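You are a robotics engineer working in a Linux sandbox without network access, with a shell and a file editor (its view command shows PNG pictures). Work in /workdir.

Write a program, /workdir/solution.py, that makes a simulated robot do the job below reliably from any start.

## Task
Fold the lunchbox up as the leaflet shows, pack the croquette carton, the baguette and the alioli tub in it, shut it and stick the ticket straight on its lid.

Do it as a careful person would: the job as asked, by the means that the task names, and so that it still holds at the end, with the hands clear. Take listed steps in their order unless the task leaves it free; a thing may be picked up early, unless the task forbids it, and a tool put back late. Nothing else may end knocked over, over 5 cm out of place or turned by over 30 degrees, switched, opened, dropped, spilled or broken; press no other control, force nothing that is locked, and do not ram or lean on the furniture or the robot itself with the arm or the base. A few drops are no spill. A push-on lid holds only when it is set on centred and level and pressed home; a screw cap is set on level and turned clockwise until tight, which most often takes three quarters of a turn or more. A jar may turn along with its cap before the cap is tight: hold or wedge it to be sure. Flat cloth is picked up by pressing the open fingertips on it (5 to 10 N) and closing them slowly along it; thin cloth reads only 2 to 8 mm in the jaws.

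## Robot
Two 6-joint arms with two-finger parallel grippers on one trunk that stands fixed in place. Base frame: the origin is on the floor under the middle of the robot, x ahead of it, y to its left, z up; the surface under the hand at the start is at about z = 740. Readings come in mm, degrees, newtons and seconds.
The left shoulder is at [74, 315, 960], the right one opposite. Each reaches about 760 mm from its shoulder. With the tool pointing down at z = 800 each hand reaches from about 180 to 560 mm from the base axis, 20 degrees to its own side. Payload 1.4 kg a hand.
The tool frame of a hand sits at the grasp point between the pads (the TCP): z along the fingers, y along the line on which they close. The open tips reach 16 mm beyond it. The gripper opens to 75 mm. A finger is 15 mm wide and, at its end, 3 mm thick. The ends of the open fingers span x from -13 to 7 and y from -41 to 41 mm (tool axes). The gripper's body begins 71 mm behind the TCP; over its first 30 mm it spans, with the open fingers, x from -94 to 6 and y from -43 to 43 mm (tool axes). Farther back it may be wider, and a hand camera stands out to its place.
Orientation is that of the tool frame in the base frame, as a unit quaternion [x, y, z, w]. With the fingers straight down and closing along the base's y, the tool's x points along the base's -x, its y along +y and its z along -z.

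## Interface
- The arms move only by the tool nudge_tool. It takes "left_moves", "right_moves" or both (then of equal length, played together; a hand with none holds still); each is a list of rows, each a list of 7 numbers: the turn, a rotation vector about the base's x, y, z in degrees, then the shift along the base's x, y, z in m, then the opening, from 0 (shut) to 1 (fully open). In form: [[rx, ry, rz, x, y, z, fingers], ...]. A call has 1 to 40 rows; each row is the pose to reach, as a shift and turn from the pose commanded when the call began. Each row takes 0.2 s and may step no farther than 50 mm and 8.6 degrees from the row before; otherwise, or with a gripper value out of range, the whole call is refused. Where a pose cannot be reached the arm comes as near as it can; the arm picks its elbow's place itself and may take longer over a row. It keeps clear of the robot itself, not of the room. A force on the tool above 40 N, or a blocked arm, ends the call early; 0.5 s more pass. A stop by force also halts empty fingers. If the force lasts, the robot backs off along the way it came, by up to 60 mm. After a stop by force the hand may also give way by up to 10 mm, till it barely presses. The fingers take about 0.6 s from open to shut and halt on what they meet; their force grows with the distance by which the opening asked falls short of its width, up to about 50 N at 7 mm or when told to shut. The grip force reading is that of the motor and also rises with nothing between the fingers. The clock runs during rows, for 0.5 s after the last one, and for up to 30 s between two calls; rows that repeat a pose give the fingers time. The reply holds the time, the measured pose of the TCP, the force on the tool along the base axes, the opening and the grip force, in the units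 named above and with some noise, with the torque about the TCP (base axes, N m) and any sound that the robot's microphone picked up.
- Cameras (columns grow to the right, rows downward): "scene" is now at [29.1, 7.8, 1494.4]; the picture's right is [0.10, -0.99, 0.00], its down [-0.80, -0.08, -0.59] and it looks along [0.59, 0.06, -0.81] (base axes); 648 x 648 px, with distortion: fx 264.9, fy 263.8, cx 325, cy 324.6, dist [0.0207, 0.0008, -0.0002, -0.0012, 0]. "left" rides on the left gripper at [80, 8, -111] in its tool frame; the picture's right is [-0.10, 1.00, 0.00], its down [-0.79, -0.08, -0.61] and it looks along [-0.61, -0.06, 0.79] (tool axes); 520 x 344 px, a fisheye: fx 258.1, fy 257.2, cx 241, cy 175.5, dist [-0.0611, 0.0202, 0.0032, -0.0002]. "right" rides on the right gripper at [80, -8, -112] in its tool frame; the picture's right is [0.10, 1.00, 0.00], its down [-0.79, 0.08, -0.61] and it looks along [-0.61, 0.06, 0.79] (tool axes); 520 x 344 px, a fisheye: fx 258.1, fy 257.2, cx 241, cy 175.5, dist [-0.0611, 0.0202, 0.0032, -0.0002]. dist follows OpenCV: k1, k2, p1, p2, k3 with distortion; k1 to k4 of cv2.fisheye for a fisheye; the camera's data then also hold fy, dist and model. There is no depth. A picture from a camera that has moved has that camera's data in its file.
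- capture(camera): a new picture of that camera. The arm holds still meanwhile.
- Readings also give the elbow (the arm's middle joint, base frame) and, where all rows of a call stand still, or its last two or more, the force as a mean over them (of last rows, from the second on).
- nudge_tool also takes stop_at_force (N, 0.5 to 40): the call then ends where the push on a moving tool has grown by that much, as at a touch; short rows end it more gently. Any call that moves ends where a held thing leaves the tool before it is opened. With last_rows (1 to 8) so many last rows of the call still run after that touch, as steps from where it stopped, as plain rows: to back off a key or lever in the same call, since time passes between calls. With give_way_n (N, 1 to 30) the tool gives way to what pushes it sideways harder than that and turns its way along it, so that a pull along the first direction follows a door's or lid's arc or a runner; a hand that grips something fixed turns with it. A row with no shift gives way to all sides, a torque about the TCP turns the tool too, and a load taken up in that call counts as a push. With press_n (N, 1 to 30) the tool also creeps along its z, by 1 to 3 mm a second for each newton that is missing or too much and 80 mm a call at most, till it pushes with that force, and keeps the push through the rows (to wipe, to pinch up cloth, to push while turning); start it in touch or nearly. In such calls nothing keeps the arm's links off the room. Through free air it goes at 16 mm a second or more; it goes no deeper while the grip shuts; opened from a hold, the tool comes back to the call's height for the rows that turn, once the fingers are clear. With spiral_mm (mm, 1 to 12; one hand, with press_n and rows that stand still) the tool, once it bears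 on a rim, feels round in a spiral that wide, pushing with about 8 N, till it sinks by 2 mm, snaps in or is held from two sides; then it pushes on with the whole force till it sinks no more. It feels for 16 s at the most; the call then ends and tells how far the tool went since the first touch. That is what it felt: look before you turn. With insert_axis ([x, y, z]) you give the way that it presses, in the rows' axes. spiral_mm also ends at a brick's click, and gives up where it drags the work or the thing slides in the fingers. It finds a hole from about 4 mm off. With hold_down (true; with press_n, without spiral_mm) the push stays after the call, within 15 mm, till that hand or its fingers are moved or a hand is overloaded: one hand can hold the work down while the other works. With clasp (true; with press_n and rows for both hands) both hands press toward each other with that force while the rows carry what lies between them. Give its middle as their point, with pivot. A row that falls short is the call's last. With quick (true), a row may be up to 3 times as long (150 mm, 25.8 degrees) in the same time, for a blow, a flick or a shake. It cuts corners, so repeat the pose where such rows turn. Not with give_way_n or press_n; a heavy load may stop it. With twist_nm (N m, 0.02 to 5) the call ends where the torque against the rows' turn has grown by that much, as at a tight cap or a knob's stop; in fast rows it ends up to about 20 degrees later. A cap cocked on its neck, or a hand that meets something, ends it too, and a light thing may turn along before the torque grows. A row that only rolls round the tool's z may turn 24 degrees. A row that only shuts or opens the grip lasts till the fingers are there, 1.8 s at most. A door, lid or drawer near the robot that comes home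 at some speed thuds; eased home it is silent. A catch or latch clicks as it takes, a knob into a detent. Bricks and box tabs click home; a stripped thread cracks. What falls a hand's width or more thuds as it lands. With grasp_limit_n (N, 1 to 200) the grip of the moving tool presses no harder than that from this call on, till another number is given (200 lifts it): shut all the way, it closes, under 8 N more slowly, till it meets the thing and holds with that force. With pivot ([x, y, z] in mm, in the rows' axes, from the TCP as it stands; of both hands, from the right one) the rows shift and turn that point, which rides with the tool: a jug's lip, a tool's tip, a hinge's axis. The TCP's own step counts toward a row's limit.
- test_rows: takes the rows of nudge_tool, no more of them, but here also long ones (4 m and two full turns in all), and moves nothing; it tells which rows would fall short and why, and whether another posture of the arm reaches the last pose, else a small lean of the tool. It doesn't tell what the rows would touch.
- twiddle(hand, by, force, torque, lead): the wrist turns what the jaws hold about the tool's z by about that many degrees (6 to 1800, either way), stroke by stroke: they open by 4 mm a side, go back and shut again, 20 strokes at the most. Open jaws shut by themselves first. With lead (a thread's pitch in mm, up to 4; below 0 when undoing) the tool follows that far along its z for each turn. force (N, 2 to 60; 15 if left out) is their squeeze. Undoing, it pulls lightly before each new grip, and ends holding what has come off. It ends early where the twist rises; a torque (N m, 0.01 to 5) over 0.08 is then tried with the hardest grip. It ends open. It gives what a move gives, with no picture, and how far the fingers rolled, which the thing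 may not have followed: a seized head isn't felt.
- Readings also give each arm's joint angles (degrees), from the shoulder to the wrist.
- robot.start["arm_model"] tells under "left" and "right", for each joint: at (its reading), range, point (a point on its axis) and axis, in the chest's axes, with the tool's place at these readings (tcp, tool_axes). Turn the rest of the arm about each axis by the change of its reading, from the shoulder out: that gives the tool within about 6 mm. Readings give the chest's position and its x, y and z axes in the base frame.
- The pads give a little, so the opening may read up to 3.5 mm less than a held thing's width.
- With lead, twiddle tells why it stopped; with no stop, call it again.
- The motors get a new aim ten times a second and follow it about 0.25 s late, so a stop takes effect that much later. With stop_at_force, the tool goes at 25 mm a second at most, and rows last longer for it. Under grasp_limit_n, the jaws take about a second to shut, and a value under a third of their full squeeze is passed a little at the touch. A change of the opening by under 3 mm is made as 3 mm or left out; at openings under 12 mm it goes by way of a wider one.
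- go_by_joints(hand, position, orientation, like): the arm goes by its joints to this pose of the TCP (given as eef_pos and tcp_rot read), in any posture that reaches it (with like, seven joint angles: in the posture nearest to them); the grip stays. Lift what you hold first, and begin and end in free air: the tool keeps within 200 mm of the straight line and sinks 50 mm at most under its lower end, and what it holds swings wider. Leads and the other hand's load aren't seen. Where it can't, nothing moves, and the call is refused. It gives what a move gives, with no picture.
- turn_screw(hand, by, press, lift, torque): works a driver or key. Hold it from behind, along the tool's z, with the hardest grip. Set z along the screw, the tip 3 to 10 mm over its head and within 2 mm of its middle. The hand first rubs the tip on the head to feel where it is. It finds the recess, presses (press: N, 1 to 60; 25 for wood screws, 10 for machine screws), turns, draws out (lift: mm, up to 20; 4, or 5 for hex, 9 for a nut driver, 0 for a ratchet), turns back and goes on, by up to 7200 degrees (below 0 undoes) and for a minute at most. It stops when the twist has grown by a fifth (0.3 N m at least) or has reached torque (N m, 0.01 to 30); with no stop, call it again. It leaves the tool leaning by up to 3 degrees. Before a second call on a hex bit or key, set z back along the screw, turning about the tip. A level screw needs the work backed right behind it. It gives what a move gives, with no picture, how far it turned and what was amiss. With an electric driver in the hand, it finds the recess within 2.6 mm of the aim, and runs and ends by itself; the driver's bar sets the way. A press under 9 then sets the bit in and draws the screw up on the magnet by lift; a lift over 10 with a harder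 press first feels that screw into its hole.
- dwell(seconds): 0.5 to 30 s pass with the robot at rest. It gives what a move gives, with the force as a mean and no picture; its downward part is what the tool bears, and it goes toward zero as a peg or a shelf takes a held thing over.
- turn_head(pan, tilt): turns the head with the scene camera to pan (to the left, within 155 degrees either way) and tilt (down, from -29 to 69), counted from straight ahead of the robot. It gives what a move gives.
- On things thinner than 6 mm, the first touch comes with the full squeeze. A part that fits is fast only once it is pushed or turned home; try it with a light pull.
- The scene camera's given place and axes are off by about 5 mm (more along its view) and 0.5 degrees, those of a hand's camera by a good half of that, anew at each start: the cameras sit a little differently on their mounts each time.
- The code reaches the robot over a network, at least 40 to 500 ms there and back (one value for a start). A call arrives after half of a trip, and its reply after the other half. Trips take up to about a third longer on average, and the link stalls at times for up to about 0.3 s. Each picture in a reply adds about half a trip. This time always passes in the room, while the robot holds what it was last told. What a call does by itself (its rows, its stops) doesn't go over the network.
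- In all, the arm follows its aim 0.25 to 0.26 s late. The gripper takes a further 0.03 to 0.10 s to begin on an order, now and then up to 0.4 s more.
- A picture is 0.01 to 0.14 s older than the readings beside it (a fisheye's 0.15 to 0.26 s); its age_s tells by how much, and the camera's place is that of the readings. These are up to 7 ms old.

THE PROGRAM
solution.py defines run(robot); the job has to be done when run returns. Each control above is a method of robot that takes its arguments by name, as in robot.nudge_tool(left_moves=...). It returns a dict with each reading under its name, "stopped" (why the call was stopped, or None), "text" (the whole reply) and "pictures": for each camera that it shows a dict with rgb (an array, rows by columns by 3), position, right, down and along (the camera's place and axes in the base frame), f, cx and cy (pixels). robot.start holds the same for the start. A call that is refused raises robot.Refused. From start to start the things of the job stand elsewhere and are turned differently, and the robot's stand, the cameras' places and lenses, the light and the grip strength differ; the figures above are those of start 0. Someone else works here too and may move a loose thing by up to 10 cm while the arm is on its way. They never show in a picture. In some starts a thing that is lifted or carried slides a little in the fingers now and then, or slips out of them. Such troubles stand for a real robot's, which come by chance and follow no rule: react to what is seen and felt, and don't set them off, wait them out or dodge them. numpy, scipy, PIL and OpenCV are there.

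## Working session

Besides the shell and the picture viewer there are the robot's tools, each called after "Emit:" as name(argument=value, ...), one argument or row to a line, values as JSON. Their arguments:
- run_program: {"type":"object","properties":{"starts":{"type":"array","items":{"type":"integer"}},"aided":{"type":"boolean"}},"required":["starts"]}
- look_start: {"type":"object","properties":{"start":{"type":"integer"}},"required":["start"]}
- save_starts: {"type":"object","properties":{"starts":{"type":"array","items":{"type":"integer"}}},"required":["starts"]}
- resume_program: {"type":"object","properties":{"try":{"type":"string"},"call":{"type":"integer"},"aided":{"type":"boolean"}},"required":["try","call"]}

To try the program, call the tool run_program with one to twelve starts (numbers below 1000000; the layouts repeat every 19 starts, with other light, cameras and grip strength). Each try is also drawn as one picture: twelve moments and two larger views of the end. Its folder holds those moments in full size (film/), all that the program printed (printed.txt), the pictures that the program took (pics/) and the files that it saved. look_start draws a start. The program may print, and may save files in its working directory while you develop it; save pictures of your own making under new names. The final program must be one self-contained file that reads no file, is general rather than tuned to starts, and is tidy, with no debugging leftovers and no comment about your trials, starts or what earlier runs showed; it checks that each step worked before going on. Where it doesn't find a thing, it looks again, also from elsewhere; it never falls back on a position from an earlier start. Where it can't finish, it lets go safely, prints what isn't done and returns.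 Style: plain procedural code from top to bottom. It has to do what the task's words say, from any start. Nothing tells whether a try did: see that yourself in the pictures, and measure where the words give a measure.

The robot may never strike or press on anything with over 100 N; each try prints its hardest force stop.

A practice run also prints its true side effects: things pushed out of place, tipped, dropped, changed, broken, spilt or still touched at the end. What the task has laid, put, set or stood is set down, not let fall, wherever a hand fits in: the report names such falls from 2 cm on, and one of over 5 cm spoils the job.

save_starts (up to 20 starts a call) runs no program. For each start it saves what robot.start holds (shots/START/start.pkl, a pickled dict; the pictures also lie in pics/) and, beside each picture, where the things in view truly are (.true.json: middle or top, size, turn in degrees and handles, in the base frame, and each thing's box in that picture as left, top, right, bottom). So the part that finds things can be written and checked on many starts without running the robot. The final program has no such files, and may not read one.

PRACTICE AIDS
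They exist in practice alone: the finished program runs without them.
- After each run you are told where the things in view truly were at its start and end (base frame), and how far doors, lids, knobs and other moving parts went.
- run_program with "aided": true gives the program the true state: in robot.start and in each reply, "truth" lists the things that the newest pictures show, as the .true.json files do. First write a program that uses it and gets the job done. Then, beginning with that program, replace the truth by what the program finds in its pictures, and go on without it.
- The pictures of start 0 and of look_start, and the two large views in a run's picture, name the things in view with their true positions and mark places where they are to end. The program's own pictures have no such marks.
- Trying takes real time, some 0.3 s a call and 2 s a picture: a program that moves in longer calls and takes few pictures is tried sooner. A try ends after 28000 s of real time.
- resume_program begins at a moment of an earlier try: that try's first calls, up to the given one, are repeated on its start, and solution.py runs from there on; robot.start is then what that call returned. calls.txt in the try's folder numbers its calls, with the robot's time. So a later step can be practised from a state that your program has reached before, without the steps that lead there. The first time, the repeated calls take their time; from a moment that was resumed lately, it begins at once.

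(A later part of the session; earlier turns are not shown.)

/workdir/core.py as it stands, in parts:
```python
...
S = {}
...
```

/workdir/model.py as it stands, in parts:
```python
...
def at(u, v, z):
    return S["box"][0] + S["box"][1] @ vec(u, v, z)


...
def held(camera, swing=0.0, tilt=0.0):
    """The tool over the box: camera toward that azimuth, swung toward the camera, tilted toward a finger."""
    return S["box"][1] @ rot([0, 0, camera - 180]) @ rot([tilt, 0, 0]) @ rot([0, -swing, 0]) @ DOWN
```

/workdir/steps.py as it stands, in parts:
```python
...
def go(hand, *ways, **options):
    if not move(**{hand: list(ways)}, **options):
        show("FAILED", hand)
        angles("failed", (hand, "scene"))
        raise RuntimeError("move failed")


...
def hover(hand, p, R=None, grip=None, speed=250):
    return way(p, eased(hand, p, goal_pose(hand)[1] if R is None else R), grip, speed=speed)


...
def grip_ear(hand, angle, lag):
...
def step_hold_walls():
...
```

```bash
cd /workdir && cat core.py model.py
```

```text
import numpy as np
import cv2
from scipy.spatial.transform import Rotation
from scipy.optimize import least_squares
from scipy.ndimage import map_coordinates

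HANDS = ("left", "right")
JOINTS = [0, 1, 3, 4, 5, 6]
STIFFNESS = np.array([80.0, 80.0, 80.0, 10.0, 10.0, 10.0])
FRICTION = np.array([0.4, -0.11, -0.1, 0.25, 0.64, 0.64])
FRICTION_GROWTH = np.array([0.0, 0.00343, 0.00373, 0.0091, 0.0032, 0.0])
SAG = np.array([0.0, 0.13, 0.15, 0.0, 0.0, 0.0])
TIP = np.array([1.0, 0.0, 16.0])
DOWN = np.diag([-1.0, 1.0, -1.0])
S = {}


def vec(*v):
    return np.array(v, float)


def unit(v):
    v = np.asarray(v, float)
    return v / np.linalg.norm(v)


def rot(v):
    return cv2.Rodrigues(np.radians(np.asarray(v, float)))[0]


def rotvec(R):
    return np.degrees(Rotation.from_matrix(R).as_rotvec())


def cross(a, b):
    return np.stack([a[..., 1] * b[..., 2] - a[..., 2] * b[..., 1], a[..., 2] * b[..., 0] - a[..., 0] * b[..., 2],
                     a[..., 0] * b[..., 1] - a[..., 1] * b[..., 0]], -1)


def frame(z, x):
    z = unit(z)
    x = unit(np.asarray(x, float) - z * np.dot(x, z))
    return np.c_[x, np.cross(z, x), z]


def setup(robot):
    start = robot.start
    S.update(robot=robot, last=start)
    chest = np.array(start["chest position"])
    for hand in HANDS:
        m = start["arm_model"][hand]
        axes = np.array(m["axis"])[JOINTS]
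        S[hand] = dict(at=np.array(m["at"])[JOINTS], limits=np.array(m["range"])[JOINTS],
                       points=np.array(m["point"])[JOINTS] + [0, 0, round(chest[2])],
                       axes=axes / np.linalg.norm(axes, axis=1)[:, None],
                       tcp=np.array(m["tcp"]) + [0, 0, round(chest[2])],
                       tool=Rotation.from_matrix(np.array(m["tool_axes"]).T).as_matrix(),
                       cal=np.zeros(18), grip=min(1.0, start[hand + "_finger_gap"] / 75))
        read_joints(hand)
        S[hand].update(aim=S[hand]["q"].copy(), goal=S[hand]["q"].copy(), force=np.zeros(6))


def chain(hand, q):
    arm = S[hand]
    R, t, points, axes = np.eye(3), np.zeros(3), np.empty((6, 3)), np.empty((6, 3))
    for i in range(6):
        points[i], axes[i] = R @ arm["points"][i] + t, R @ arm["axes"][i]
        R = R @ rot(arm["axes"][i] * (q[i] - arm["at"][i]))
        t = points[i] - R @ arm["points"][i]
    return R @ arm["tcp"] + t, R @ arm["tool"], points, axes


def true_chain(hand, q, cal=None):
    cal = S[hand]["cal"] if cal is None else cal
    p, R, points, axes = chain(hand, q + cal[:6])
    B = rot(cal[12:15])
    t = points[0] + cal[15:18] - B @ points[0]
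    return B @ (p + R @ TIP) + t, B @ R, points @ B.T + t, axes @ B.T


def solve(hand, p, R, q, model=true_chain):
    limits = S[hand]["limits"]
    q = q.copy()
    for _ in range(50):
        now, Rnow, points, axes = model(hand, q)
        e = np.r_[p - now, 150 * cv2.Rodrigues(R @ Rnow.T)[0].ravel()]
        if e @ e < 4e-4:
            break
        Jm = np.r_[cross(axes, now - points).T, 150 * axes.T]
        dq = np.degrees(np.linalg.solve(Jm.T @ Jm + 30 * np.eye(6), Jm.T @ e))
        q = np.clip(q + dq * min(1, 15 / np.abs(dq).max()), limits[:, 0] + 2, limits[:, 1] - 2)
    return q, np.linalg.norm(e)


def read_joints(hand):
    r = S["last"]
    q = np.array(r[hand + "_joint angles"])[JOINTS]
    p = np.array(r[hand + "_eef_pos"])
    _, R, _, _ = chain(hand, q)
    S[hand]["q"] = solve(hand, p, R, q, chain)[0]


def tip_pose(hand):
    return true_chain(hand, S[hand]["q"])[:2]


def goal_pose(hand):
    return true_chain(hand, S[hand]["goal"])[:2]


def take(reply):
    S["last"] = reply
    for hand in HANDS:
        read_joints(hand)
    for line in reply["text"].split("\n"):
        if not line.startswith(("time", "left_", "right_", "chest", "head", "left joints", "right joints", "stops so")):
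            print("   >>", reply["time"], line)
    return reply


def send(aims, **options):
    """aims: for each hand a list of (joint aim, opening), one for each row."""
    count = max(len(a) for a in aims.values())
    aims = {h: a + a[-1:] * (count - len(a)) for h, a in aims.items()}
    poses = {h: [chain(h, S[h]["aim"])[:2]] for h in aims}
    rows = []
    for i in range(count):
        before = {h: rows[-1][h][0] if rows else S[h]["aim"] for h in aims}
        need = 1
        for h in aims:
            (p0, R0), (p1, R1) = poses[h][-1], chain(h, aims[h][i][0])[:2]
            need = max(need, np.linalg.norm(p1 - p0) / 46, np.linalg.norm(rotvec(R1 @ R0.T)) / 8.2)
            poses[h].append((p1, R1))
        need = int(np.ceil(need))
        for k in range(1, need + 1):
            rows.append({h: (before[h] + (aims[h][i][0] - before[h]) * k / need, aims[h][i][1]) for h in aims})
    for first in range(0, len(rows), 40):
        part, moves = rows[first:first + 40], {}
        for h in aims:
            p0, R0 = chain(h, S[h]["aim"])[:2]
            moves[h + "_moves"] = []
            for row in part:
                p, R = chain(h, row[h][0])[:2]
                moves[h + "_moves"].append([*map(float, rotvec(R @ R0.T)), *map(float, (p - p0) / 1000), float(row[h][1])])
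        reply = take(S["robot"].nudge_tool(**moves, **options))
        for h in aims:
            S[h]["aim"], S[h]["grip"] = part[-1][h]
        S.setdefault("log", []).append(({h: [r[h][0] for r in part] for h in aims}, {h: S[h]["q"] for h in HANDS}, reply["time"]))
        if reply["stopped"] or "out of reach" in reply["text"]:
            for h in HANDS if reply["stopped"] else aims:
                S[h].update(aim=S[h]["q"].copy(), goal=S[h]["q"].copy(), force=np.zeros(6))
            return False
    return True


def way(p=None, R=None, grip=None, force=None, speed=150.0, rows=1, lever=0.0, torque=None):
    return dict(p=p, R=R, grip=grip, force=force, speed=speed, rows=rows, lever=lever, torque=torque)


def trace(hand, ways):
    arm = S[hand]
    q, grip, force = arm["goal"], arm["grip"], arm["force"]
    p, R = goal_pose(hand)
    out = []
    for w in ways:
        p1 = p if w["p"] is None else np.asarray(w["p"], float)
        R1 = R if w["R"] is None else w["R"]
        grip1 = grip if w["grip"] is None else w["grip"]
        force1 = np.zeros(3) if w["force"] is None else np.asarray(w["force"], float)
        force1 = np.r_[force1, np.cross(w["lever"] * R1[:, 1], force1) + (0 if w["torque"] is None else 1000 * np.asarray(w["torque"], float))]
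        turn = rotvec(R1 @ R.T)
        n = int(np.ceil(max(w["rows"], np.linalg.norm(p1 - p) / (0.2 * w["speed"]), np.linalg.norm(turn) / min(6.5, 2 + 0.04 * w["speed"]))))
        for k in np.arange(1, n + 1) / n:
            q, miss = solve(hand, p + (p1 - p) * k, rot(turn * k) @ R, q)
            if miss > 3:
                S["misses"] = S.get("misses", 0) + 1
                if S["misses"] < 6:
                    print("MISS", hand, round(miss), (p + (p1 - p) * k).round(), q.round())
                if miss > 12 and not S.get("dry"):
                    raise RuntimeError("out of reach")
            out.append((q, grip1, force + (force1 - force) * k))
        p, R, grip, force = p1, R1, grip1, force1
    return out


def push_offset(hand, q, force):
    p, _, points, axes = true_chain(hand, q)
    return np.degrees((cross(axes, p - points) @ force[:3] + axes @ force[3:]) / 1000 / STIFFNESS)


def dead_band(hand, q):
    """How far each joint's aim has to lead before the joint moves; it grows with the weight that the joint bears."""
    _, R, points, axes = chain(hand, q)
    arms = points[4] - points
    arms[4] = points[5] + 100 * R[:, 2] - points[4]
    return FRICTION + FRICTION_GROWTH * np.abs(cross(axes, arms)[:, 2])


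def compensate(hand, steps):
    arm = S[hand]
    at, aims = arm["q"].copy(), []
    for q, grip, force in steps:
        push, band = push_offset(hand, q, force), dead_band(hand, q)
        side = np.clip((q - at) / 0.06, -1, 1)
        side = np.where(np.abs(push) > 0.5 * band, np.where(np.abs(q - at) > 0.15, side, np.sign(push)), side)
        aims.append((np.clip(q + push + side * band - SAG, arm["limits"][:, 0] + 0.5, arm["limits"][:, 1] - 0.5), grip))
        at = q
    return aims


def move(left=None, right=None, **options):
    steps = {h: trace(h, w) for h, w in zip(HANDS, (left, right)) if w}
    ok = send({h: compensate(h, s) for h, s in steps.items()}, **options)
    if ok:
        for h, s in steps.items():
            S[h]["goal"], _, S[h]["force"] = s[-1]
    return ok


def settle(*hands, tolerance=1.0, tries=4):
    for _ in range(tries):
        aims = {}
        for h in hands:
            arm = S[h]
            if np.linalg.norm(tip_pose(h)[0] - goal_pose(h)[0]) > tolerance:
                e = arm["goal"] - arm["q"]
                lead = arm["aim"] - arm["q"]
                loaded, band = np.sign(lead) == np.sign(e), dead_band(h, arm["q"])
                aim = np.where(loaded & (np.abs(lead) > 0.6 * band), arm["aim"] + e, arm["goal"] + 0.9 * np.sign(e) * band - SAG)
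                aims[h] = [(np.where(np.abs(e) > 0.07, aim, arm["q"] + 0.5 * lead), arm["grip"])]
        if not aims:
            return
        send(aims)


def picture(camera):
    reply = S["robot"].capture(camera=camera)
    S["truth"] = reply.get("truth")
    return reply["pictures"][camera]


TABLE = 740.0
PANELS = {}


def add_panel(name, parent, hinge, axis, outline):
    PANELS[name] = dict(parent=parent, hinge=vec(*hinge, 1.5), axis=vec(*axis, 0), outline=np.array([(u, v, 1.5) for u, v in outline]))


def mirrored(half):
    return [(u, -v) for u, v in half[::-1]]


def both_halves(half):
    return half + mirrored(half)


add_panel("base", None, (0, 0), (1, 0), both_halves([(-61.5, 103.2), (61.5, 103.2)]))
add_panel("front", "base", (-61.5, 0), (0, 1), both_halves([(-113.5, 0.01), (-116.5, 7.5), (-124.5, 11), (-124.5, 99.8), (-61.5, 99.8)]))
add_panel("back", "base", (61.5, 0), (0, -1), both_halves([(61.5, 99.8), (124.5, 99.8)]))
add_panel("lid", "back", (124.5, 0), (0, -1), both_halves([(124.5, 91.7), (244.5, 91.7)]))
add_panel("tuck", "lid", (244.5, 0), (0, -1), both_halves([(244.5, 86), (281, 86), (291, 83.3), (298.3, 76), (301, 66)]))
for side, hand in ((1, "left"), (-1, "right")):
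    for name, parent, hinge, outline in (
            ("front ear", "front", 99.8, [(-123.5, 99.8), (-121.5, 134), (-108, 156.5), (-69, 156.5), (-65, 152.5), (-65, 99.8)]),
            ("back ear", "back", 99.8, [(65, 99.8), (65, 152.5), (69, 156.5), (108, 156.5), (121.5, 134), (123.5, 99.8)]),
            ("outer", "base", 103.2, [(-63, 103.2), (-63, 166.3), (63, 166.3), (63, 103.2)]),
            ("top", hand + " outer", 166.3, [(-60, 166.3), (-60, 173.1), (60, 173.1), (60, 166.3)]),
            ("inner", hand + " top", 173.1, [(-59, 173.1), (-56.5, 234.3), (56.5, 234.3), (59, 173.1)]),
            ("wing", "lid", 91.7, [(127, 91.7), (131, 105), (141, 119), (157, 132), (179, 144.7), (220, 144.7), (238, 91.7)])):
        add_panel(hand + " " + name, parent, (0, side * hinge), (side, 0), outline if side > 0 else mirrored(outline))


def panel_frames(folds):
    frames = {"base": (np.eye(3), np.zeros(3))}
    for name, panel in PANELS.items():
        if panel["parent"]:
            R0, t0 = frames[panel["parent"]]
            R = rot(panel["axis"] * folds.get(name, 0.0))
            frames[name] = (R0 @ R, t0 + R0 @ (panel["hinge"] - R @ panel["hinge"]))
    return frames


def at(u, v, z):
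    return S["box"][0] + S["box"][1] @ vec(u, v, z)


def along(*direction):
    return S["box"][1] @ vec(*direction)


def held(camera, swing=0.0, tilt=0.0):
    """The tool over the box: camera toward that azimuth, swung toward the camera, tilted toward a finger."""
    return S["box"][1] @ rot([0, 0, camera - 180]) @ rot([tilt, 0, 0]) @ rot([0, -swing, 0]) @ DOWN
```

```bash
cd /workdir && cat steps.py
```

```text
SIDE = {"left": 1, "right": -1}
OTHER = {"left": "right", "right": "left"}


def go(hand, *ways, **options):
    if not move(**{hand: list(ways)}, **options):
        show("FAILED", hand)
        angles("failed", (hand, "scene"))
        raise RuntimeError("move failed")


def sin(a):
    return np.sin(np.radians(a))


def cos(a):
    return np.cos(np.radians(a))


def gap_of(hand, expected):
    if S.get("dry"):
        S[hand]["grip"] = expected / 75
        return expected
    return S["last"][hand + "_finger_gap"] + 2


def eased(hand, p, R):
    """The tool's attitude leant toward the shoulder as far as it takes to reach p."""
    axis = unit(np.cross(vec(0, 0, 1), S[hand]["points"][0] - p))
    for lean in range(0, 61, 4):
        q, miss = solve(hand, p, rot(lean * axis) @ R, S[hand]["goal"])
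        if miss < 1 and q[3] < 78:
            break
    return rot(lean * axis) @ R


def hover(hand, p, R=None, grip=None, speed=250):
    return way(p, eased(hand, p, goal_pose(hand)[1] if R is None else R), grip, speed=speed)


def park(hand):
    p = goal_pose(hand)[0]
    go(hand, hover(hand, vec(p[0], p[1], max(p[2], 890))), way(vec(280, SIDE[hand] * 340, 960), rot([0, -5, 0]) @ DOWN, speed=250))


def land(hand, p, R, grip, height=110):
    go(hand, hover(hand, p + [0, 0, height], R, grip), way(p + [0, 0, 12], R, speed=120))
    settle(hand)
    go(hand, way(p, speed=15))


def lift(hand, height=130, R=None):
    p = goal_pose(hand)[0]
    go(hand, way(p + [0, 0, 15], speed=50), hover(hand, vec(p[0], p[1], TABLE + height), R))


def drag(hand, x, y, yaw, u=0.0):
    """Slides the blank under two fingertips."""
    R = held(180)
    land(hand, at(u, 0, 3), R, 1)
    go(hand, way(force=[0, 0, -10], rows=3))
    p0, R0 = tip_pose(hand)
    turn = rot([0, 0, yaw]) @ S["box"][1].T
    goal = vec(x, y, TABLE) + turn @ (p0 - S["box"][0])
    goal[2] = TABLE + 3
    shift = goal - p0
    go(hand, way(force=vec(0, 0, -10) + 5 * unit(shift)), way(goal, turn @ R, force=vec(0, 0, -10) + 5 * unit(shift), speed=50), way(force=[0, 0, -8]))
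    show("dragged", hand)
    S["box"] = (vec(x, y, TABLE), rot([0, 0, yaw]))
    lift(hand)
    relocate((hand,))


def relax(hand):
    S[hand].update(goal=S[hand]["q"].copy(), force=np.zeros(6))
    send({hand: [(S[hand]["q"].copy(), S[hand]["grip"])] * 2})


def anchor(hand, u, v, swing=0, gap=40, press=18, camera=180, tilt=0):
    R = held(camera, swing, tilt)
    p = at(u, v, 3 + 4 * sin(swing) + gap / 2 * abs(sin(tilt)))
    go(hand, hover(hand, p + [0, 0, 100], R, gap / 75), way(p + [0, 0, 12], R, speed=120), way(p, speed=20), way(force=[0, 0, -press], rows=3), grasp_limit_n=200)


def check(tag, hand):
    show(tag, hand)
    angles(tag, (hand,))


def find_edge(hand, p, R, push):
    """Lands beside a flat flap and slides the fingertip along the table against its edge."""
    land(hand, p - 10 * unit(push), R, 1)
    go(hand, way(force=[0, 0, -3], rows=2), way(p, force=push - [0, 0, 1.5], speed=20), way(force=push - [0, 0, 1.5], rows=2))
    show("edge", hand)


def pad_way(s, u, reach, height, force, gap=75, lean=6, pitch=0, finger=1, **options):
    """The outer (finger=1) or inner fingertip at a place of side s; force is (inward, upward)."""
    R = held(180, pitch, -s * lean)
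    p = at(u, s * reach, height) - finger * s * gap / 2 * R[:, 1]
    return way(p, R, gap / 75, along(0, -s * force[0], force[1]), lever=finger * s * gap / 2, **options)


def step_place():
    drag("right", 325, 0, 0)


def fold_back_ear(hand):
    s = SIDE[hand]
    park(hand)
    anchor(OTHER[hand], 85, -s * 58, 0, 10, tilt=s * 8)

    def on(angle, radius, force, **options):
        S["folds"][hand + " back ear"] = angle
        lift_off = 3.0 * (angle > 80)
        return pad_way(s, 88, 99.8 + radius * cos(angle) + lift_off * sin(angle), radius * sin(angle) - 2 * lift_off * min(0, cos(angle)), force, speed=35, **options)

    w = on(0, 54.7, (0, 0))
    find_edge(hand, w["p"], w["R"], along(0, -6 * s, 0))
    go(hand, *[on(angle, 56.7, (push, 0)) for angle, push in ((8, 6), (20, 5.4), (35, 4.8), (50, 3.5), (63, 2), (75, 1))])
    check("up", hand)
    go(hand, on(100, 42, (0.5, 0), gap=60, lean=12), on(125, 40, (0.5, -0.5), gap=40, lean=20), on(150, 40, (0.5, -2), gap=30, lean=26), on(175, 40, (0, -7), gap=25, lean=28))
    check("flat", hand)
    go(hand, on(140, 40, (0, 0), gap=30, lean=24), way(on(110, 90, (0, 0), gap=40, lean=15)["p"], speed=100))
    S["folds"][hand + " back ear"] = 92
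    lift(OTHER[hand])
    relocate((hand,))


def step_back_ears():
    for hand in HANDS:
        fold_back_ear(hand)


def set_angle(fold, angle):
    return max(0.36 * angle, 0.55 * (angle - 8))


def on_ear(hand, angle, grip=None, press=0.0, moment=0.0, **options):
    """The hand on its back ear, with the back wall at that angle."""
    a, b = 33, 30
    S["folds"]["back"] = angle
    p = at(61.5 + a * cos(angle) - b * sin(angle), SIDE[hand] * 99.3, 1.5 + a * sin(angle) + b * cos(angle))
    return way(p, held(180, angle - S[hand]["lag"]), grip, vec(0, 0, -press), torque=along(0, -moment, 0), **options)


def grip_ear(hand, angle, lag):
    S[hand]["lag"] = lag
    w = on_ear(hand, angle)
    go(hand, hover(hand, w["p"] - 90 * w["R"][:, 2], w["R"], 0.6), way(w["p"] - 40 * w["R"][:, 2], w["R"]))
    settle(hand)
    go(hand, on_ear(hand, angle, speed=60), way(grip=0, rows=5), grasp_limit_n=200)
    check("gripped", hand)


def turn_wall(hand, top, rest, press=3.0):
    start = S["folds"].get("back", 0)
    return [on_ear(hand, a, None, press, WALL_SPRING * (a - max(rest, set_angle("back", a))), speed=70) for a in np.linspace(start, top, 2 + int(abs(top - start) / 8))[1:]]


def leave_ear(hand):
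    p, R = goal_pose(hand)
    go(hand, way(grip=0.4, rows=3), way(p + along(-20, 0, 45)), hover(hand, at(-35, SIDE[hand] * 150, 170), held(180, 25)))


WALL_SPRING = 0.006


def step_back_wall():
    go("left", hover("left", at(-35, 150, 170), held(180, 25)))
    grip_ear("right", 0, 4)
    go("right", *turn_wall("right", 58, 0))
    check("top", "right")
    grip_ear("left", 58, 36)
    S["box"] = (vec(395, 0, TABLE), np.eye(3))
    move(**{hand: [on_ear(hand, 58, None, 2, 0.1, speed=70)] for hand in HANDS})
    check("carried", "left")
    leave_ear("right")
    go("left", *turn_wall("left", 90, 0))
    check("top", "left")
    go("left", *turn_wall("left", 38, 38, 2))
    leave_ear("left")
    relocate(("left",))


def pinch(hand, hinge, outward, length, camera, top, swing, first):
    """One fingertip stands by the hinge, the other squeezes the flap's edge, and the hand tips over the standing one."""
    rest = S["folds"].get("front", 0)
    inset, out = 7 + length * (1 - cos(rest)), along(*outward, 0)
    sign = np.sign(out @ held(camera)[:, 1])
    foot = at(*hinge, 3) - inset * out

    def standing(tilt, gap, grip=None, press=20, **options):
        turn = swing * max(0, tilt - 10) / (top - 10)
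        R = held(camera, turn, sign * tilt)
        return way(foot + sign * gap / 2 * R[:, 1] + [0, 0, 4 * sin(turn)], R, grip, vec(0, 0, -press), lever=-sign * gap / 2, **options)

    start = -1.5 if rest < 5 else 0.5
    w = standing(start, 75)
    land(hand, w["p"], w["R"], 1, 110 if first else 45)
    go(hand, standing(start, 75, rows=4))
    go(hand, standing(start, 70, 0, rows=6), grasp_limit_n=12 if rest < 5 else 8)
    gap = gap_of(hand, 70)
    show("shut", hand)
    p, R = tip_pose(hand)
    foot[:2] += 0.7 * (p - sign * gap / 2 * R[:, 1] - foot)[:2]
    tilts = [t for t in (-0.5, 0.5, 1.5, 3, 5, 7.5, *np.arange(11, top, 4.5), top) if t > start + (rest >= 5) * 4]
    for low, high, squeeze in ((-5, 13, 12 if rest < 5 else 8), (13, 25, 8), (25, 90, 6)):
        ways = [standing(t, gap - inset * (1 - cos(t)) - inset * np.tan(np.radians(rest + 8)) * sin(t)) for t in tilts if low < t <= high]
        if ways:
            go(hand, *ways, grasp_limit_n=squeeze)
    check("top", hand)


def let_go(hand, R):
    relax(hand)
    p = tip_pose(hand)[0]
    move(**{hand: [way(p + [0, 0, 3], grip=1, rows=3)]}, grasp_limit_n=200)
    go(hand, way(p + [-3, 0, 30], R, 1, speed=80))


def step_front_lift():
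    park("right")
    for count, (top, swing) in enumerate(((24, 0), (38, 10), (38, 24))):
        pinch("left", (-61.5, 84), (-1, 0), 63, 90, top, swing, count == 0)
        if count < 2:
            let_go("left", held(90, 5, 15))
            relocate(("left",))
    S["folds"]["front"] = 60


def step_front_crease():
    radius = 42.0

    def on_wall(angle, lean, gap=None, press=0.0, moment=0.0, inward=0.0, swing=30, **options):
        R = held(270, swing, lean)
        S["folds"]["front"] = angle
        p = at(-61.5 - radius * cos(angle), -46, 1.5 + radius * sin(angle))
        if gap is not None and gap < 70:
            p = p - (gap / 2 - 1.5) * R[:, 1] * np.sign(R[:, 1] @ along(-1, 0, 0))
        return way(p, R, None if gap is None else gap / 75, along(inward, 0, -press), torque=along(0, moment, 0), lever=np.sign(R[:, 1] @ along(-1, 0, 0)) * (gap or 0) / 2, **options)

    w = on_wall(60, -26, 75)
    go("right", way(w["p"] + [0, 0, 90], w["R"], 1), way(w["p"] + [0, 0, 35]))
    settle("right")
    go("right", way(w["p"], speed=60))
    check("down", "right")
    go("right", way(grip=0, rows=6), grasp_limit_n=200)
    check("gripped", "right")
    relax("left")
    p, R = tip_pose("left")
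    move(left=[way(p + [0, 0, 3], grip=1, rows=3)], grasp_limit_n=200)
    go("left", way(p + [-3, 20, 30], held(90, 30, 33), 1, speed=80), way(p + [0, 80, 90], held(100, 25, 15)))
    go("left", hover("left", at(-10, 190, 150), held(180, 10)))
    S["box"] = (vec(368, 0, TABLE), np.eye(3))
    go("right", on_wall(75, -15, None, 2, 0.2, -1, speed=50))
    check("carried", "right")
    hold_base("left")
    ways = []
    for angle in (90, 105, 120, 132):
        torque = WALL_SPRING * (angle - set_angle("front", angle))
        press = torque / 0.09 + max(0, angle - 100) / 5
        ways.append(on_wall(angle, angle - 90, None, press, torque + press * radius / 1000 * cos(angle), speed=60))
    go("right", *ways)
    check("stroke", "right")
    p, R = tip_pose("right")
    lean = np.degrees(np.arcsin(abs(R[2, 1])))
    radius = (p[2] - TABLE - 1.5) / cos(lean)
    S["box"][0][0] += 0.5 * (p[0] + 61.5 - radius * sin(lean) - S["box"][0][0])
    print("lean", lean, "radius", radius, "box", S["box"][0])
    angle = 90 + lean
    go("right", on_wall(angle, lean, 3, 11, 0, 3, rows=2), on_wall(angle + 4, lean - 4, 12, 11, 0, 3, rows=3))
    check("open", "right")
    for angle, lean, gap, inward in ((140, 16, 24, 3), (155, 5, 32, 3), (178, -4, 38, 0)):
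        go("right", on_wall(angle, lean, gap, 13, 0, inward, 25, speed=40))
        check("down", "right")
    go("right", on_wall(150, 0, 40, 6, 0, 1, 25, speed=60), on_wall(120, 0, 44, 1, 0, 1, 25, speed=60), on_wall(85, 0, 44, 0, 0, 0, 25, speed=60))
    go("right", way(goal_pose("right")[0] + [-10, -10, 70], speed=100))
    S["folds"]["front"] = 90
    relocate(("right",))


def fold_front_ear(hand):
    s = SIDE[hand]
    R = held(180 - 80 * s, 10)

    def on(angle, radius, gap, push=1.5, behind=20, **options):
        S["folds"][hand + " front ear"] = max(0, angle)
        p = at(-61.5 + radius * sin(angle) - 8 * cos(angle) - gap / 2, s * (99.8 + radius * cos(angle) + behind), 45)
        return way(p, R, gap / 75, push * along(cos(angle), -s * sin(angle), 0), **{"speed": 45, **options})

    w = on(-25, 30, 0, 0)
    go(hand, hover(hand, w["p"] + [0, 0, 70], R, 0), way(w["p"] + [0, 0, 25], R))
    settle(hand)
    go(hand, way(w["p"], speed=60), on(10, 30, 0), on(35, 30, 22), on(60, 30, 40), on(90, 30, 48, behind=17), on(120, 30, 48, behind=12), on(140, 38, 44, behind=6))
    check("swept", hand)
    S["folds"][hand + " front ear"] = 175
    p = at(-60, s * 72, 45)
    go(hand, way(p + along(6, 0, 0), grip=0.35, rows=2), way(p, grip=0, rows=5), grasp_limit_n=25)
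    check("clamped", hand)
    S["folds"][hand + " front ear"] = 92
    go(hand, way(p + along(8, 0, 0), grip=0.5, rows=3), way(p + along(10, s * 10, 35), speed=80), way(p + along(10, s * 60, 70), held(180 - 50 * s, 10)), grasp_limit_n=200)


def side_point(outer, curl, length):
    """Where a point of the inner wall is, as (distance from the box's middle, height)."""
    return (103.2 + 63.1 * cos(outer) + 6.8 * cos(outer + curl / 2) + length * cos(outer + curl),
            1.5 + 63.1 * sin(outer) + 6.8 * sin(outer + curl / 2) + length * sin(outer + curl))


def on_side(hand, outer, curl, length, force, u=0, **options):
    S["folds"].update({hand + " outer": outer, hand + " top": curl / 2, hand + " inner": curl / 2})
    reach, height = side_point(outer, curl, length)
    return pad_way(SIDE[hand], u, reach + 1.5 * sin(outer + curl), height - 1.5 * cos(outer + curl), force, **{"speed": 45, **options})


def raise_side(hand):
    s = SIDE[hand]
    w = on_side(hand, 0, 0, 59.2, (0, 0), pitch=8)
    find_edge(hand, w["p"], w["R"], along(0, -6 * s, 0))
    go(hand, *[on_side(hand, outer, curl, 61.2, (push, 0), pitch=8) for outer, curl, push in ((3, 3, 6), (9, 9, 5.4), (18, 18, 4.5), (28, 28, 3.5), (38, 36, 2.5), (50, 40, 2))])
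    check("up", hand)
    go(hand, on_side(hand, 64, 42, 45, (2, 0), pitch=8), on_side(hand, 76, 42, 42, (2, 0), pitch=8))
    check("up", hand)
    w = on_side(hand, 38, 14, 61, (0, 0), pitch=8, speed=100)
    go(hand, on_side(hand, 55, 25, 50, (0, 0), pitch=8, speed=100), w, way(w["p"] + along(0, s * 10, 50)))
    S["folds"].update({hand + " outer": 38, hand + " top": 7, hand + " inner": 7})


def roll_side(hand):
    outer, curl = S["folds"][hand + " outer"], S["folds"][hand + " top"] + S["folds"][hand + " inner"]
    s, common = SIDE[hand], dict(pitch=30, finger=-1)
    w = on_side(hand, outer, curl, 45, (0, 0), gap=0, lean=18, **common)
    p = w["p"] + along(0, s * 25, 0)
    go(hand, hover(hand, p + [0, 0, 70], w["R"], 0), way(p, w["R"], speed=100))
    go(hand, on_side(hand, 55, curl + 6, 45, (1, 0), gap=0, lean=18, **common), on_side(hand, 72, 28, 44, (2, 0), gap=10, lean=14, **common), on_side(hand, 88, 40, 42, (3, -1), gap=30, lean=8, **common))
    check3("up", hand)
    go(hand, on_side(hand, 90, 65, 42, (1, -2), gap=55, lean=3, **common), on_side(hand, 90, 90, 42, (0, -3), gap=70, lean=0, **common))
    check3("level", hand)
    go(hand, on_side(hand, 90, 115, 42, (0, -4), gap=62, lean=0, **common), on_side(hand, 90, 140, 42, (0, -4), gap=44, lean=0, **common))
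    check3("down", hand)
    w = on_side(hand, 90, 180, 42, (0, -4), gap=10, lean=0, rows=5, **common)
    go(hand, w, way(grip=0, force=[0, 0, -4], rows=4), grasp_limit_n=200)
    check3("squeezed", hand)
    go(hand, way(grip=0.5, rows=3), way(w["p"] + along(-10, 0, 70)))
    relocate((hand,))


def check3(tag, hand):
    show(tag, hand)
    angles(tag, (hand, OTHER[hand], "scene"))


def hold_base(hand):
    anchor(hand, 20, SIDE[hand] * 55, 10, 10, 14, tilt=-SIDE[hand] * 8)


def swap_anchor(hand):
    lift(OTHER[hand])
    go(OTHER[hand], hover(OTHER[hand], at(-30, SIDE[OTHER[hand]] * 190, 150), held(180, 10)))
    hold_base(hand)


def step_front_ears():
    fold_front_ear("right")
    relocate(("right",))
    swap_anchor("right")
    fold_front_ear("left")
    relocate(("left",))


def step_raise_sides():
    raise_side("left")
    relocate(("left",))
    swap_anchor("left")
    raise_side("right")
    relocate(("right",))
    lift("left")
    go("right", hover("right", at(-30, -200, 170), held(180, 30)))


def step_hold_walls():
    grip_ear("right", S["folds"]["back"], 36)
    go("right", *turn_wall("right", 89, 0, 6))
    check("held", "right")
    rest = S["folds"]["front"]

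    def on_front(angle, grip=None, press=0.0, **options):
        S["folds"]["front"] = angle
        p = at(-61.5, 99.3, 1.5) + S["box"][1] @ rot([0, angle - 90, 0]) @ vec(73.5, 0, 9.5)
        return way(p, held(180, 125 - angle), grip, along(0.3 * press, 0, -press), **options)

    w = on_front(rest)
    go("left", hover("left", w["p"] + along(-25, 0, 85), w["R"], 0.4), way(w["p"] + along(-15, 0, 45), w["R"]))
    settle("left")
    go("left", on_front(rest, speed=60), way(grip=0, rows=6), grasp_limit_n=5)
    check3("light", "left")
    for angle, press in ((rest + 3, 2), (rest + 7, 3), (90, 4)):
        go("left", on_front(angle, None, press, speed=20))
        check3("drag", "left")
    go("left", on_front(90, 0, 4, rows=3), grasp_limit_n=200)
    check3("tight", "left")
    leave_ear("right")
    check3("alone", "left")


def step_right_roll():
    roll_side("right")
    leave_ear("left")


def step_left_roll():
    p = at(-5, -99.8, 38)
    go("right", way(p + along(-10, 0, 60), held(180, 28), 0.5), way(p, speed=60), way(grip=0, rows=4), way(force=[0, 0, -6], rows=2))
    roll_side("left")
    go("right", way(grip=0.5, rows=3), way(p + along(-10, 0, 60)))


STEPS = [step_place, step_back_ears, step_back_wall, step_front_lift, step_front_crease, step_front_ears, step_raise_sides, step_hold_walls, step_right_roll, step_left_roll]
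```

```bash
cd /workdir && cat dbg.py build.py cal5.py tmp/d.py tmp/sheet.py
```

```text
import pickle, base64
np.set_printoptions(precision=1, suppress=True, linewidth=200)
A=np.array
SHORT={'right front ear':'right front ear','left front ear':'left front ear','right back ear':'right back ear','left back ear':'left back ear','front wall':'front','back wall':'back','right outer wall':'right outer','left outer wall':'left outer','right wall top':'right top','left wall top':'left top','right inner wall':'right inner','left inner wall':'left inner','lid':'lid','tuck flap':'tuck','right lid wing':'right wing','left lid wing':'left wing'}
PIV={'lunchbox front wall':(-61.5,0),'lunchbox back wall':(61.5,0),'lunchbox left outer wall':(0,103.2),'lunchbox right outer wall':(0,-103.2)}
def tb(p): return (p-S['box'][0])@S['box'][1]
def show(tag,*hands):
    for h in hands or HANDS:
        p,R=tip_pose(h); g,Rg=goal_pose(h)
        print(tag,'t=%.0f'%S['last']['time'],h[0],'tip',tb(p),'err',(p-g)@S['box'][1],'rot %.1f'%np.linalg.norm(rotvec(R@Rg.T)),'F',(A(S['last'][h+'_contact_force'])@S['box'][1]).round(),'M',(100*A(S['last'][h+'_moment'])@S['box'][1]).round(),'gap',S['last'][h+'_finger_gap'])
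def truth_box(T):
    if 'lunchbox' not in T: return None
    b=T['lunchbox']; c=A(b['centre'][:2]); yaw=b['yaw']+90
    yaw=(yaw+90)%180-90
    P=[(0,0)]+[PIV[n] for n in PIV if n in T]; Q=[c]+[T[n]['pivot'][:2] for n in PIV if n in T]
    P=A(P,float);Q=A(Q,float)
    f=lambda x:np.r_[(P@rot([0,0,x[2]])[:2,:2].T+x[:2]-Q).ravel(),(x[2]-yaw)*1.0]
    return least_squares(f,np.r_[c,yaw]).x
def angles(tag,cams=('scene',)):
    a={};T={}
    for c in cams:
        picture(c); T.update({t['name']:t for t in S['truth'] or []})
    for t in T.values():
        if 'now' in t: a[SHORT[t['name'][9:]]]=round(t['now'])
    x=truth_box(T); S['T']=T
    print('  ##',tag,'#%d'%S['calls'],x if x is not None else '','tilt %d'%T['lunchbox']['tilt'] if x is not None and T['lunchbox']['tilt'] else '',' '.join(f"{''.join(w[0] for w in k.split()).upper() if ' ' in k else k}={v}" for k,v in sorted(a.items()) if v!=0))
    return a
def relocate(cams=('scene',)):
    a=angles('at',cams); x=truth_box(S['T'])
    if x is not None: S['box']=(vec(x[0],x[1],740),rot([0,0,x[2]]))
    S['folds'].update(a)
    if x is not None and S['T']['lunchbox']['tilt']>6: raise RuntimeError('tipped')
class Counting:
    def __init__(s,r): s.r=r; s.start=r.start; s.Refused=r.Refused
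    def __getattr__(s,n):
        f=getattr(s.r,n)
        def g(**k):
            S['calls']+=1
            return f(**k)
        return g
def run(robot):
    S['calls']=0
    if STATE:
        S.update(pickle.loads(base64.b64decode(STATE))); S.update(robot=Counting(robot),last=robot.start)
    else:
        setup(Counting(robot)); S['folds']={}
        for h in HANDS: S[h]['cal']=A(CAL5[h]); S[h]['cal'][17]+=1
    for i in range(FIRST,min(LAST+1,len(STEPS))):
        print('=====',i,STEPS[i].__name__,'call',S['calls'])
        relocate()
        STEPS[i]()
        pickle.dump({k:v for k,v in S.items() if k not in('robot','last','log','truth','T')},open('ckpt_%d.pkl'%(i+1),'wb'))
    relocate()
import sys,glob,base64,pickle
# build.py FIRST LAST [RUN]
first,last=int(sys.argv[1]),int(sys.argv[2]); state=''
if first:
    f=glob.glob('runs/%03d_*/ckpt_%d.pkl'%(int(sys.argv[3]),first))[0]; b=open(f,'rb').read(); state=base64.b64encode(b).decode()
    print('resume',f.split('/')[1],'call',pickle.loads(b)['calls'])
s=''.join(open(f).read() for f in ('core.py','model.py','steps.py','cal5.py','dbg.py'))
open('solution.py','w').write(s+f'\nFIRST,LAST,STATE={first},{last},"{state}"\n')
CAL5={'left': [-0.15, 1.06, -0.16, -0.38, 0.13, 3.33, -0.26, -0.28, 0.04, 0.02, -0.83, -2.88, 0.82, -0.44, 0.02, -0.23, -0.99, 6.71], 'right': [0.22, -0.67, 0.65, 3.33, 1.01, -0.71, -0.15, 0.13, 0.1, -0.94, -1.53, -3.58, -1.44, -0.01, 0.02, 15.82, 4.6, -0.01]}
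import sys
for f in ('core.py','model.py','steps.py','dry.py'): exec(open(f).read())
dry_setup(*[float(a) for a in sys.argv[1:4]])
first=int(sys.argv[4]) if len(sys.argv)>4 else 0
for i,f in enumerate(STEPS[:int(sys.argv[5])+1 if len(sys.argv)>5 else 99]):
    if i<first:
        _c=check_row; check_row=lambda *a:None; f(); check_row=_c
    else: f(); report(f.__name__)
import sys,glob,cv2,numpy as np,os
# usage: sheet.py run [cams] [first] [last] [cols]
run=sorted(glob.glob('runs/%03d_*'%int(sys.argv[1])))[0]
cams=sys.argv[2] if len(sys.argv)>2 else 'srl'
fs=[f for f in sorted(glob.glob(run+'/pics/*.png'),key=lambda f:int(os.path.basename(f).split('_')[0])) if os.path.basename(f).split('_')[1][0] in cams and not os.path.basename(f).startswith('000')]
a=int(sys.argv[3]) if len(sys.argv)>3 else 0; b=int(sys.argv[4]) if len(sys.argv)>4 else 999
cols=int(sys.argv[5]) if len(sys.argv)>5 else 4
print(len(fs),'pics'); fs=fs[a:b]
import json
ims=[]
for f in fs:
    im=cv2.imread(f)
    if 'scene' in f:
        c=json.load(open(f[:-3]+'json')); X=(np.array([380,0,780])-c['position'])@np.c_[c['right'],c['down'],c['along']]
        x,y=int(c['cx']+c['f']*X[0]/X[2]),int(c['cy']+c['f']*X[1]/X[2])
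        im=im[y-80:y+70,x-100:x+100]; im=cv2.resize(im,(400,300),interpolation=cv2.INTER_CUBIC)
    else: im=cv2.resize(im[::-1,::-1][:,30:490],(400,300),interpolation=cv2.INTER_AREA)
    cv2.putText(im,os.path.basename(f)[:-4],(4,16),0,0.55,(0,0,255),2); ims.append(im)
while len(ims)%cols: ims.append(ims[0]*0)
cv2.imwrite('tmp/a.png',np.vstack([np.hstack(ims[i:i+cols]) for i in range(0,len(ims),cols)]))
```

```bash
cd /workdir && ls runs | tail -5 && ls tmp && ls runs/048_* runs/048_*/film && cat dry.py
```

```text
044_start5
045_start5
046_start5
047_start5
048_start5
a.png
all0.png
all1.png
armfit.pkl
armfit.py
b.png
calfit.pkl
d.py
fit0.py
k.py
lay.py
m.py
r.py
r1.py
sheet.py
steps_main.py
steps_old1.py
steps_old2.py
steps_old3.py
t.py
tour.py
tourfit.py
runs/048_start5:
calls.txt
film
film.png
pics
printed.txt
solution.py

runs/048_start5/film:
00_233s.png
01_248s.png
02_261s.png
03_277s.png
04_280s.png
05_298s.png
06_300s.png
07_302s.png
08_303s.png
09_305s.png
10_307s.png
11_307s.png
# offline check of reach and clearances: exec after core.py+model.py+steps
import pickle,types
A=np.array; np.set_printoptions(precision=1,suppress=True,linewidth=200)
def hand_points(gap,hand):
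    P=[];L=[]
    for sg in (1,-1):
        for k in np.linspace(0,1,16):
            z=16-74*k; x0=-3-77*k; th=3+21*k
            for x in np.linspace(x0,6,2+int(8*k)):
                for y in (0,th): P.append((x,sg*(gap/2+y),z)); L.append('tip' if k<0.15 else 'finger')
    w=max(45,gap/2+25)
    for z in (-58,-85):
        for x in np.linspace(-94,6,11):
            for y in np.linspace(-w,w,11):
                if z==-58 and abs(y)<gap/2: P.append((x,y,-70))
                else: P.append((x,y,z))
                L.append('rail')
    for z in np.arange(-85,-230,-15):
        for a in np.radians(np.arange(0,360,30)): P.append((-44+32*np.cos(a),32*np.sin(a),z)); L.append('wrist')
    cy=8 if hand=='left' else -8
    for x in np.arange(-10,75,8): P.append((x,cy,-120)); L.append('stalk')
    for d in np.r_[np.eye(3),-np.eye(3),A([[a,b,c] for a in(1,-1) for b in(1,-1) for c in (1,-1)])/1.73]: P.append(A([88,cy,-118])+17*d); L.append('cam')
    return A(P)-TIP,A(L)
def slab_dist(P,poly):
    a=poly[:,:2]; b=np.roll(a,-1,0); X=P[:,None,:2]-a; E=b-a
    t=np.clip((X*E).sum(2)/(E*E).sum(1),0,1); d=np.linalg.norm(X-t[...,None]*E,axis=2).min(1)
    c=((a[:,1]>P[:,None,1])!=(b[:,1]>P[:,None,1]))&(X[...,0]<E[:,0]*X[...,1]/np.where(E[:,1]==0,1e-9,E[:,1]))
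    d=np.where(c.sum(1)%2==1,0,d)
    return np.hypot(d,np.maximum(abs(P[:,2]-1.5)-1.5,0))
AL,AX=pickle.load(open('tmp/armfit.pkl','rb'))
def spheres(h,q):
    p,R,pts,ax=chain(h,q)
    f=unit(pts[3]-pts[2]); F=[(pts[3],np.c_[f,ax[3],np.cross(f,ax[3])]),(pts[3],np.c_[ax[4],ax[3],np.cross(ax[4],ax[3])]),(pts[5],np.c_[ax[4],np.cross(ax[5],ax[4]),ax[5]]),(p,R)]
    return A([F[l][0]+F[l][1]@x[:3] for l,x in zip(AL,AX)])
def arm_gap(ql,qr):
    return (np.linalg.norm(spheres('left',ql)[:,None]-spheres('right',qr),axis=2)-AX[:,3,None]-AX[:,3]).min()
REPORT={}; QR={}
def note(key,d,info):
    if d<REPORT.get(key,(1e9,))[0]: REPORT[key]=(d,info)
def world_points(h,q,grip):
    p,R,pts,_=true_chain(h,q); P,L=hand_points(grip*75,h); W=P@R.T+p
    return W,L,pts
def check_row(state,folds,moving,forces={}):
    C={h:world_points(h,*state[h]) for h in HANDS}; F=panel_frames(folds)
    for h in moving:
        W,L,pts=C[h]; Bx=(W-S['box'][0])@S['box'][1]; tip=(true_chain(h,state[h][0])[0]-S['box'][0])@S['box'][1]
        q=state[h][0]; lo,hi=QR.get(h,(q,q)); QR[h]=(np.minimum(lo,q),np.maximum(hi,q))
        pc,Rc,_,_=chain(h,q+push_offset(h,q,forces.get(h,np.zeros(6)))); Wc=(hand_points(state[h][1]*75,h)[0]+TIP)@Rc.T+pc
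        d=np.hypot(np.maximum(Wc[:,0]-160,0),np.maximum(np.maximum(780-Wc[:,2],Wc[:,2]-865),0)); i=d.argmin(); note((h,'PLATE'),d[i]-20,(L[i],tip.round()))
        m=L!='tip'; i=np.where(m)[0][W[m,2].argmin()]; note((h,'table'),W[i,2]-740+5,(L[i],tip.round()))
    for h in HANDS:
        W,L,pts=C[h]; Bx=(W-S['box'][0])@S['box'][1]; tip=(true_chain(h,state[h][0])[0]-S['box'][0])@S['box'][1]; m=L!='tip'
        for n,P in PANELS.items():
            R,t=F[n]; d=slab_dist((Bx[m]-t)@R,P['outline']); i=d.argmin(); note((h,n),d[i],(L[m][i],tip.round()))
    from scipy.spatial import cKDTree
    tips=np.concatenate([((true_chain(h,state[h][0])[0]-S['box'][0])@S['box'][1]).round() for h in HANDS])
    def more(h):
        W,L,pts=C[h]; return W
    d,i=cKDTree(C['left'][0]).query(C['right'][0]); j=d.argmin(); note(('both','HANDS'),d[j],(C['right'][1][j],C['left'][1][i[j]],tips))
    note(('both','LIMIT'),arm_gap(*[state[h][0]+push_offset(h,state[h][0],forces.get(h,S[h]['force'])) for h in HANDS])-17,(tips,))
_way=way
def way(*a,**k):
    w=_way(*a,**k); w['folds']=dict(S['folds']); return w
def move(left=None,right=None,**opt):
    rows={}
    for h,ws in zip(HANDS,(left,right)):
        if not ws: continue
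        rows[h]=[]; prev=dict(S['shown'])
        for w in ws:
            st=trace(h,[w])
            for k,s in enumerate(st):
                f={n:prev.get(n,0)+(w['folds'].get(n,0)-prev.get(n,0))*(k+1)/len(st) for n in w['folds']}
                rows[h].append((s[0],s[1],f,s[2]))
            S[h].update(goal=st[-1][0],q=st[-1][0],grip=st[-1][1],force=st[-1][2]); prev=w['folds']
    n=max(len(r) for r in rows.values()); S['t']+=0.2*n+0.9
    for i in range(n):
        st={h:(rows[h][min(i,len(rows[h])-1)][:2] if h in rows else (S[h]['q'],S[h]['grip'])) for h in HANDS}
        f=max(rows.values(),key=len)[i][2]
        check_row(st,f,rows,{h:r[min(i,len(r)-1)][3] for h,r in rows.items()})
    S['shown']=f
    for h in HANDS: S['last'][h+'_finger_gap']=max(S[h]['grip']*75,S.get('drygap',0))
    return True
def settle(*a,**k): S['t']+=1.5
def report(tag,lim=8):
    print('==',tag,'t=%.0f'%S['t'],' '.join(f"{h[0]}:{QR[h][0].round().astype(int)}..{QR[h][1].round().astype(int)}" for h in QR))
    for k,(d,i) in REPORT.items():
        if d<lim: print('    ',k[0],k[1],'%.0f'%d,*i)
    REPORT.clear(); QR.clear(); S['misses']=0
def angles(*a,**k): return {}
def show(*a,**k): pass
def relocate(*a,**k): pass
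def dry_setup(x,y,yaw,start=5):
    setup(types.SimpleNamespace(start=pickle.load(open(f'shots/{start}/start.pkl','rb'))))
    S.update(box=(vec(x,y,740),rot([0,0,yaw])),folds={},shown={},t=0,dry=True)
    S['robot']=types.SimpleNamespace(dwell=lambda **k:None)
def relax(h): S[h]['force']=np.zeros(6)
```

View /workdir/start0/pics/000_scene.png

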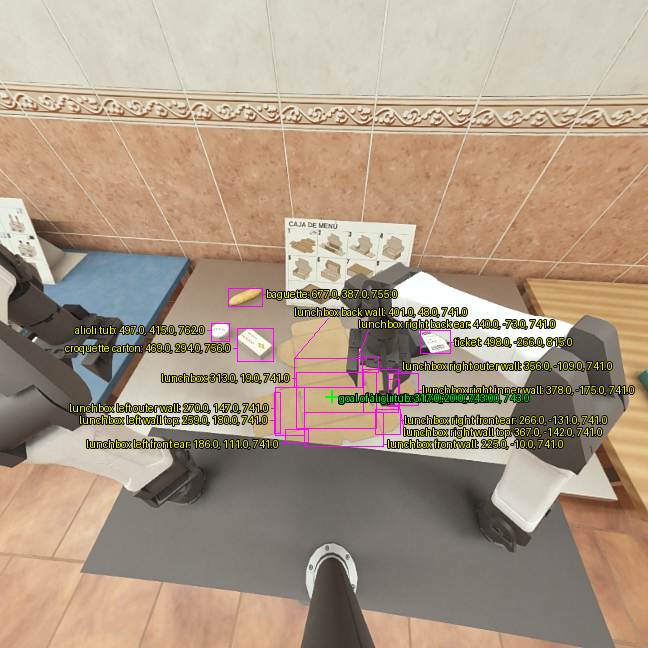

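```bash
cd /workdir && python3 - <<'E'
s=open('steps.py').read()
s=s.replace('''def step_hold_walls():
    grip_ear("right", S["folds"]["back"], 36)''','''def step_hold_walls():
    go("left", hover("left", at(-45, 160, 170), held(180, 30)))
    grip_ear("right", S["folds"]["back"], 36)''')
open('steps.py','w').write(s)
E
python3 tmp/d.py 337 2 -2 7 9; cat runs/048_start5/printed.txt | cut -c1-220 | tail -40
```

```text
lean 41.99812602448183 radius 41.998605659700004 box [368.   0. 740.]
== step_hold_walls t=298 l:[ 33  -9 102  -7  93  30]..[ 41  30 132  44 112  36] r:[ 25  -3  63 -31  91  23]..[ 45  50 143  71 124  32]
     left lid 0 rail [13. 99.  2.]
     left left front ear 0 finger [12. 99. 11.]
     left left back ear 0 finger [12. 99. 11.]
     left left outer 2 finger [12. 99. 11.]
     left left wing 0 rail [13. 99.  2.]
     right right front ear 7 finger [ 32. -99.  35.]
     right right back ear 0 finger [ 69. -99.  45.]
== step_right_roll t=315 r:[  7  -8 124   1  78  16]..[ 39  24 144  33 109  35] l:[ 32  -3 120  -7 103  30]..[ 41  27 132  41 112  35]
     left left front ear 0 finger [12. 99. 11.]
     left left back ear 0 finger [12. 99. 11.]
     left left outer 2 finger [12. 99. 11.]
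     right right front ear 0 finger [ -0. -93.  33.]
     right right back ear 0 finger [  -0. -100.   23.]
     right right outer 0 finger [ -0. -98.  25.]
     right right top 0 finger [ -0. -93.  33.]
     right right inner 0 finger [  -0. -171.   96.]
== step_left_roll t=335 r:[ 38  12 123   9 107  35]..[ 39  22 127  23 107  36] l:[  7  -8 124   1  78  16]..[ 39  24 144  33 109  35]
     left left front ear 0 finger [-0. 93. 33.]
     left left back ear 0 finger [ -0. 100.  23.]
     left left outer 0 finger [-0. 98. 25.]
     left left top 0 finger [-0. 93. 33.]
     left left inner 0 finger [ -0. 171.  96.]
     right right front ear 0 finger [  -5. -100.   38.]
     right right outer 2 finger [  -5. -100.   38.]
     right right top 0 finger [  -5. -100.   38.]
     right right inner 2 finger [  -5. -100.   38.]
===== 7 step_right_roll call 201
  ## at #202 [377.   -1.3   1.6]  back=35 front=79 LBE=90 LFE=88 LI=1 LO=41 LT=8 RI=1 RT=8
gripped t=288 l tip [ 70.2 100.2  48.1] err [-1.1  0.9  3.1] rot 0.5 F [-1. -0.  0.] M [5. 3. 1.] gap 2.1
  ## gripped #209 [377.2  -0.3   1.7]  back=35 LBE=90 LFE=88 LI=1 LO=40 LT=8 RI=1 RT=8
held t=292 l tip [ 26.6 100.8  34.1] err [-4.3  1.5  0.2] rot 1.1 F [-4.  1. 11.] M [ -2. -17.   1.] gap 2.1
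  ## held #211 [378.2  -1.    2.1]  back=92 front=79 LBE=90 LFE=88 LI=1 LO=40 LT=8 RI=1
up t=298 r tip [ 28.6 -89.1 105.7] err [0.6 4.4 2.8] rot 1.3 F [-2. -4.  1.] M [ 2. -4. -1.] gap 29.7
  ## up #216 [378.   -0.7   1.7]  LBE=90 LFE=89 LI=1 LO=40 LT=8 RBE=90 RI=16 RO=90 RT=24 RW=-5
level t=300 r tip [ 26.3 -88.6  70.4] err [-1.7  2.8 -0.6] rot 1.0 F [-0. -0.  4.] M [12.  6.  2.] gap 69.6
  ## level #220 [378.   -0.7   1.7]  LBE=90 LFE=89 LI=1 LO=40 LT=8 RFE=91 RI=72 RO=90 RT=26 RW=-3
down t=302 r tip [ 24.3 -87.6  32.2] err [-3.7  3.  -3.5] rot 1.9 F [-0.  1.  4.] M [-1.  3. -3.] gap 43.8
  ## down #224 [378.   -0.7   1.7]  LBE=90 LFE=89 LI=1 LO=40 LT=8 RFE=91 RI=117 RO=90 RT=26
near t=303 r tip [ 26.4 -91.7  29.8] err [-1.6  3.5  4.5] rot 1.0 F [-7. -1. 14.] M [-1. 11. -1.] gap 24.6
  ## near #228 [379.   -1.    2.2]  LBE=90 LFE=88 LI=1 LO=40 LT=8 RFE=90 RI=124 RO=90 RT=34
palm t=305 r tip [ 32.4 -92.8  25.1] err [ 4.4  7.  10.1] rot 2.5 F [-7. -1. 17.] M [-18.  48.  -6.] gap 20.4
  ## palm #232 [381.7  -1.    3.5]  LBE=89 LFE=88 LI=1 LO=40 LT=8 RFE=90 RI=122 RO=90 RT=42
   >> 307.2 stopped in row 3 (right hand): the held thing left the tool; the commanded pose is now the measured one
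FAILED t=307 r tip [ 33.4 -93.6  27.1] err [0. 0. 0.] rot 0.0 F [-3. -0.  8.] M [-22.  75. -14.] gap 18.3
  ## failed #235 [382.   -1.    3.3]  LBE=89 LFE=88 LI=1 LO=40 LT=8 RFE=90 RI=122 RO=90 RT=45
Traceback (most recent call last):
  File "solution.py", line 757, in run
    STEPS[i]()
    ~~~~~~~~^^
  File "solution.py", line 692, in step_right_roll
    roll_side("right")
    ~~~~~~~~~^^^^^^^^^
  File "solution.py", line 647, in roll_side
    go(hand, pressed(force, 18 / 75, rows=3, speed=25))
    ~~^^^^^^^^^^^^^^^^^^^^^^^^^^^^^^^^^^^^^^^^^^^^^^^^^
  File "solution.py", line 305, in go
    raise RuntimeError("move failed")
RuntimeError: move failed
```

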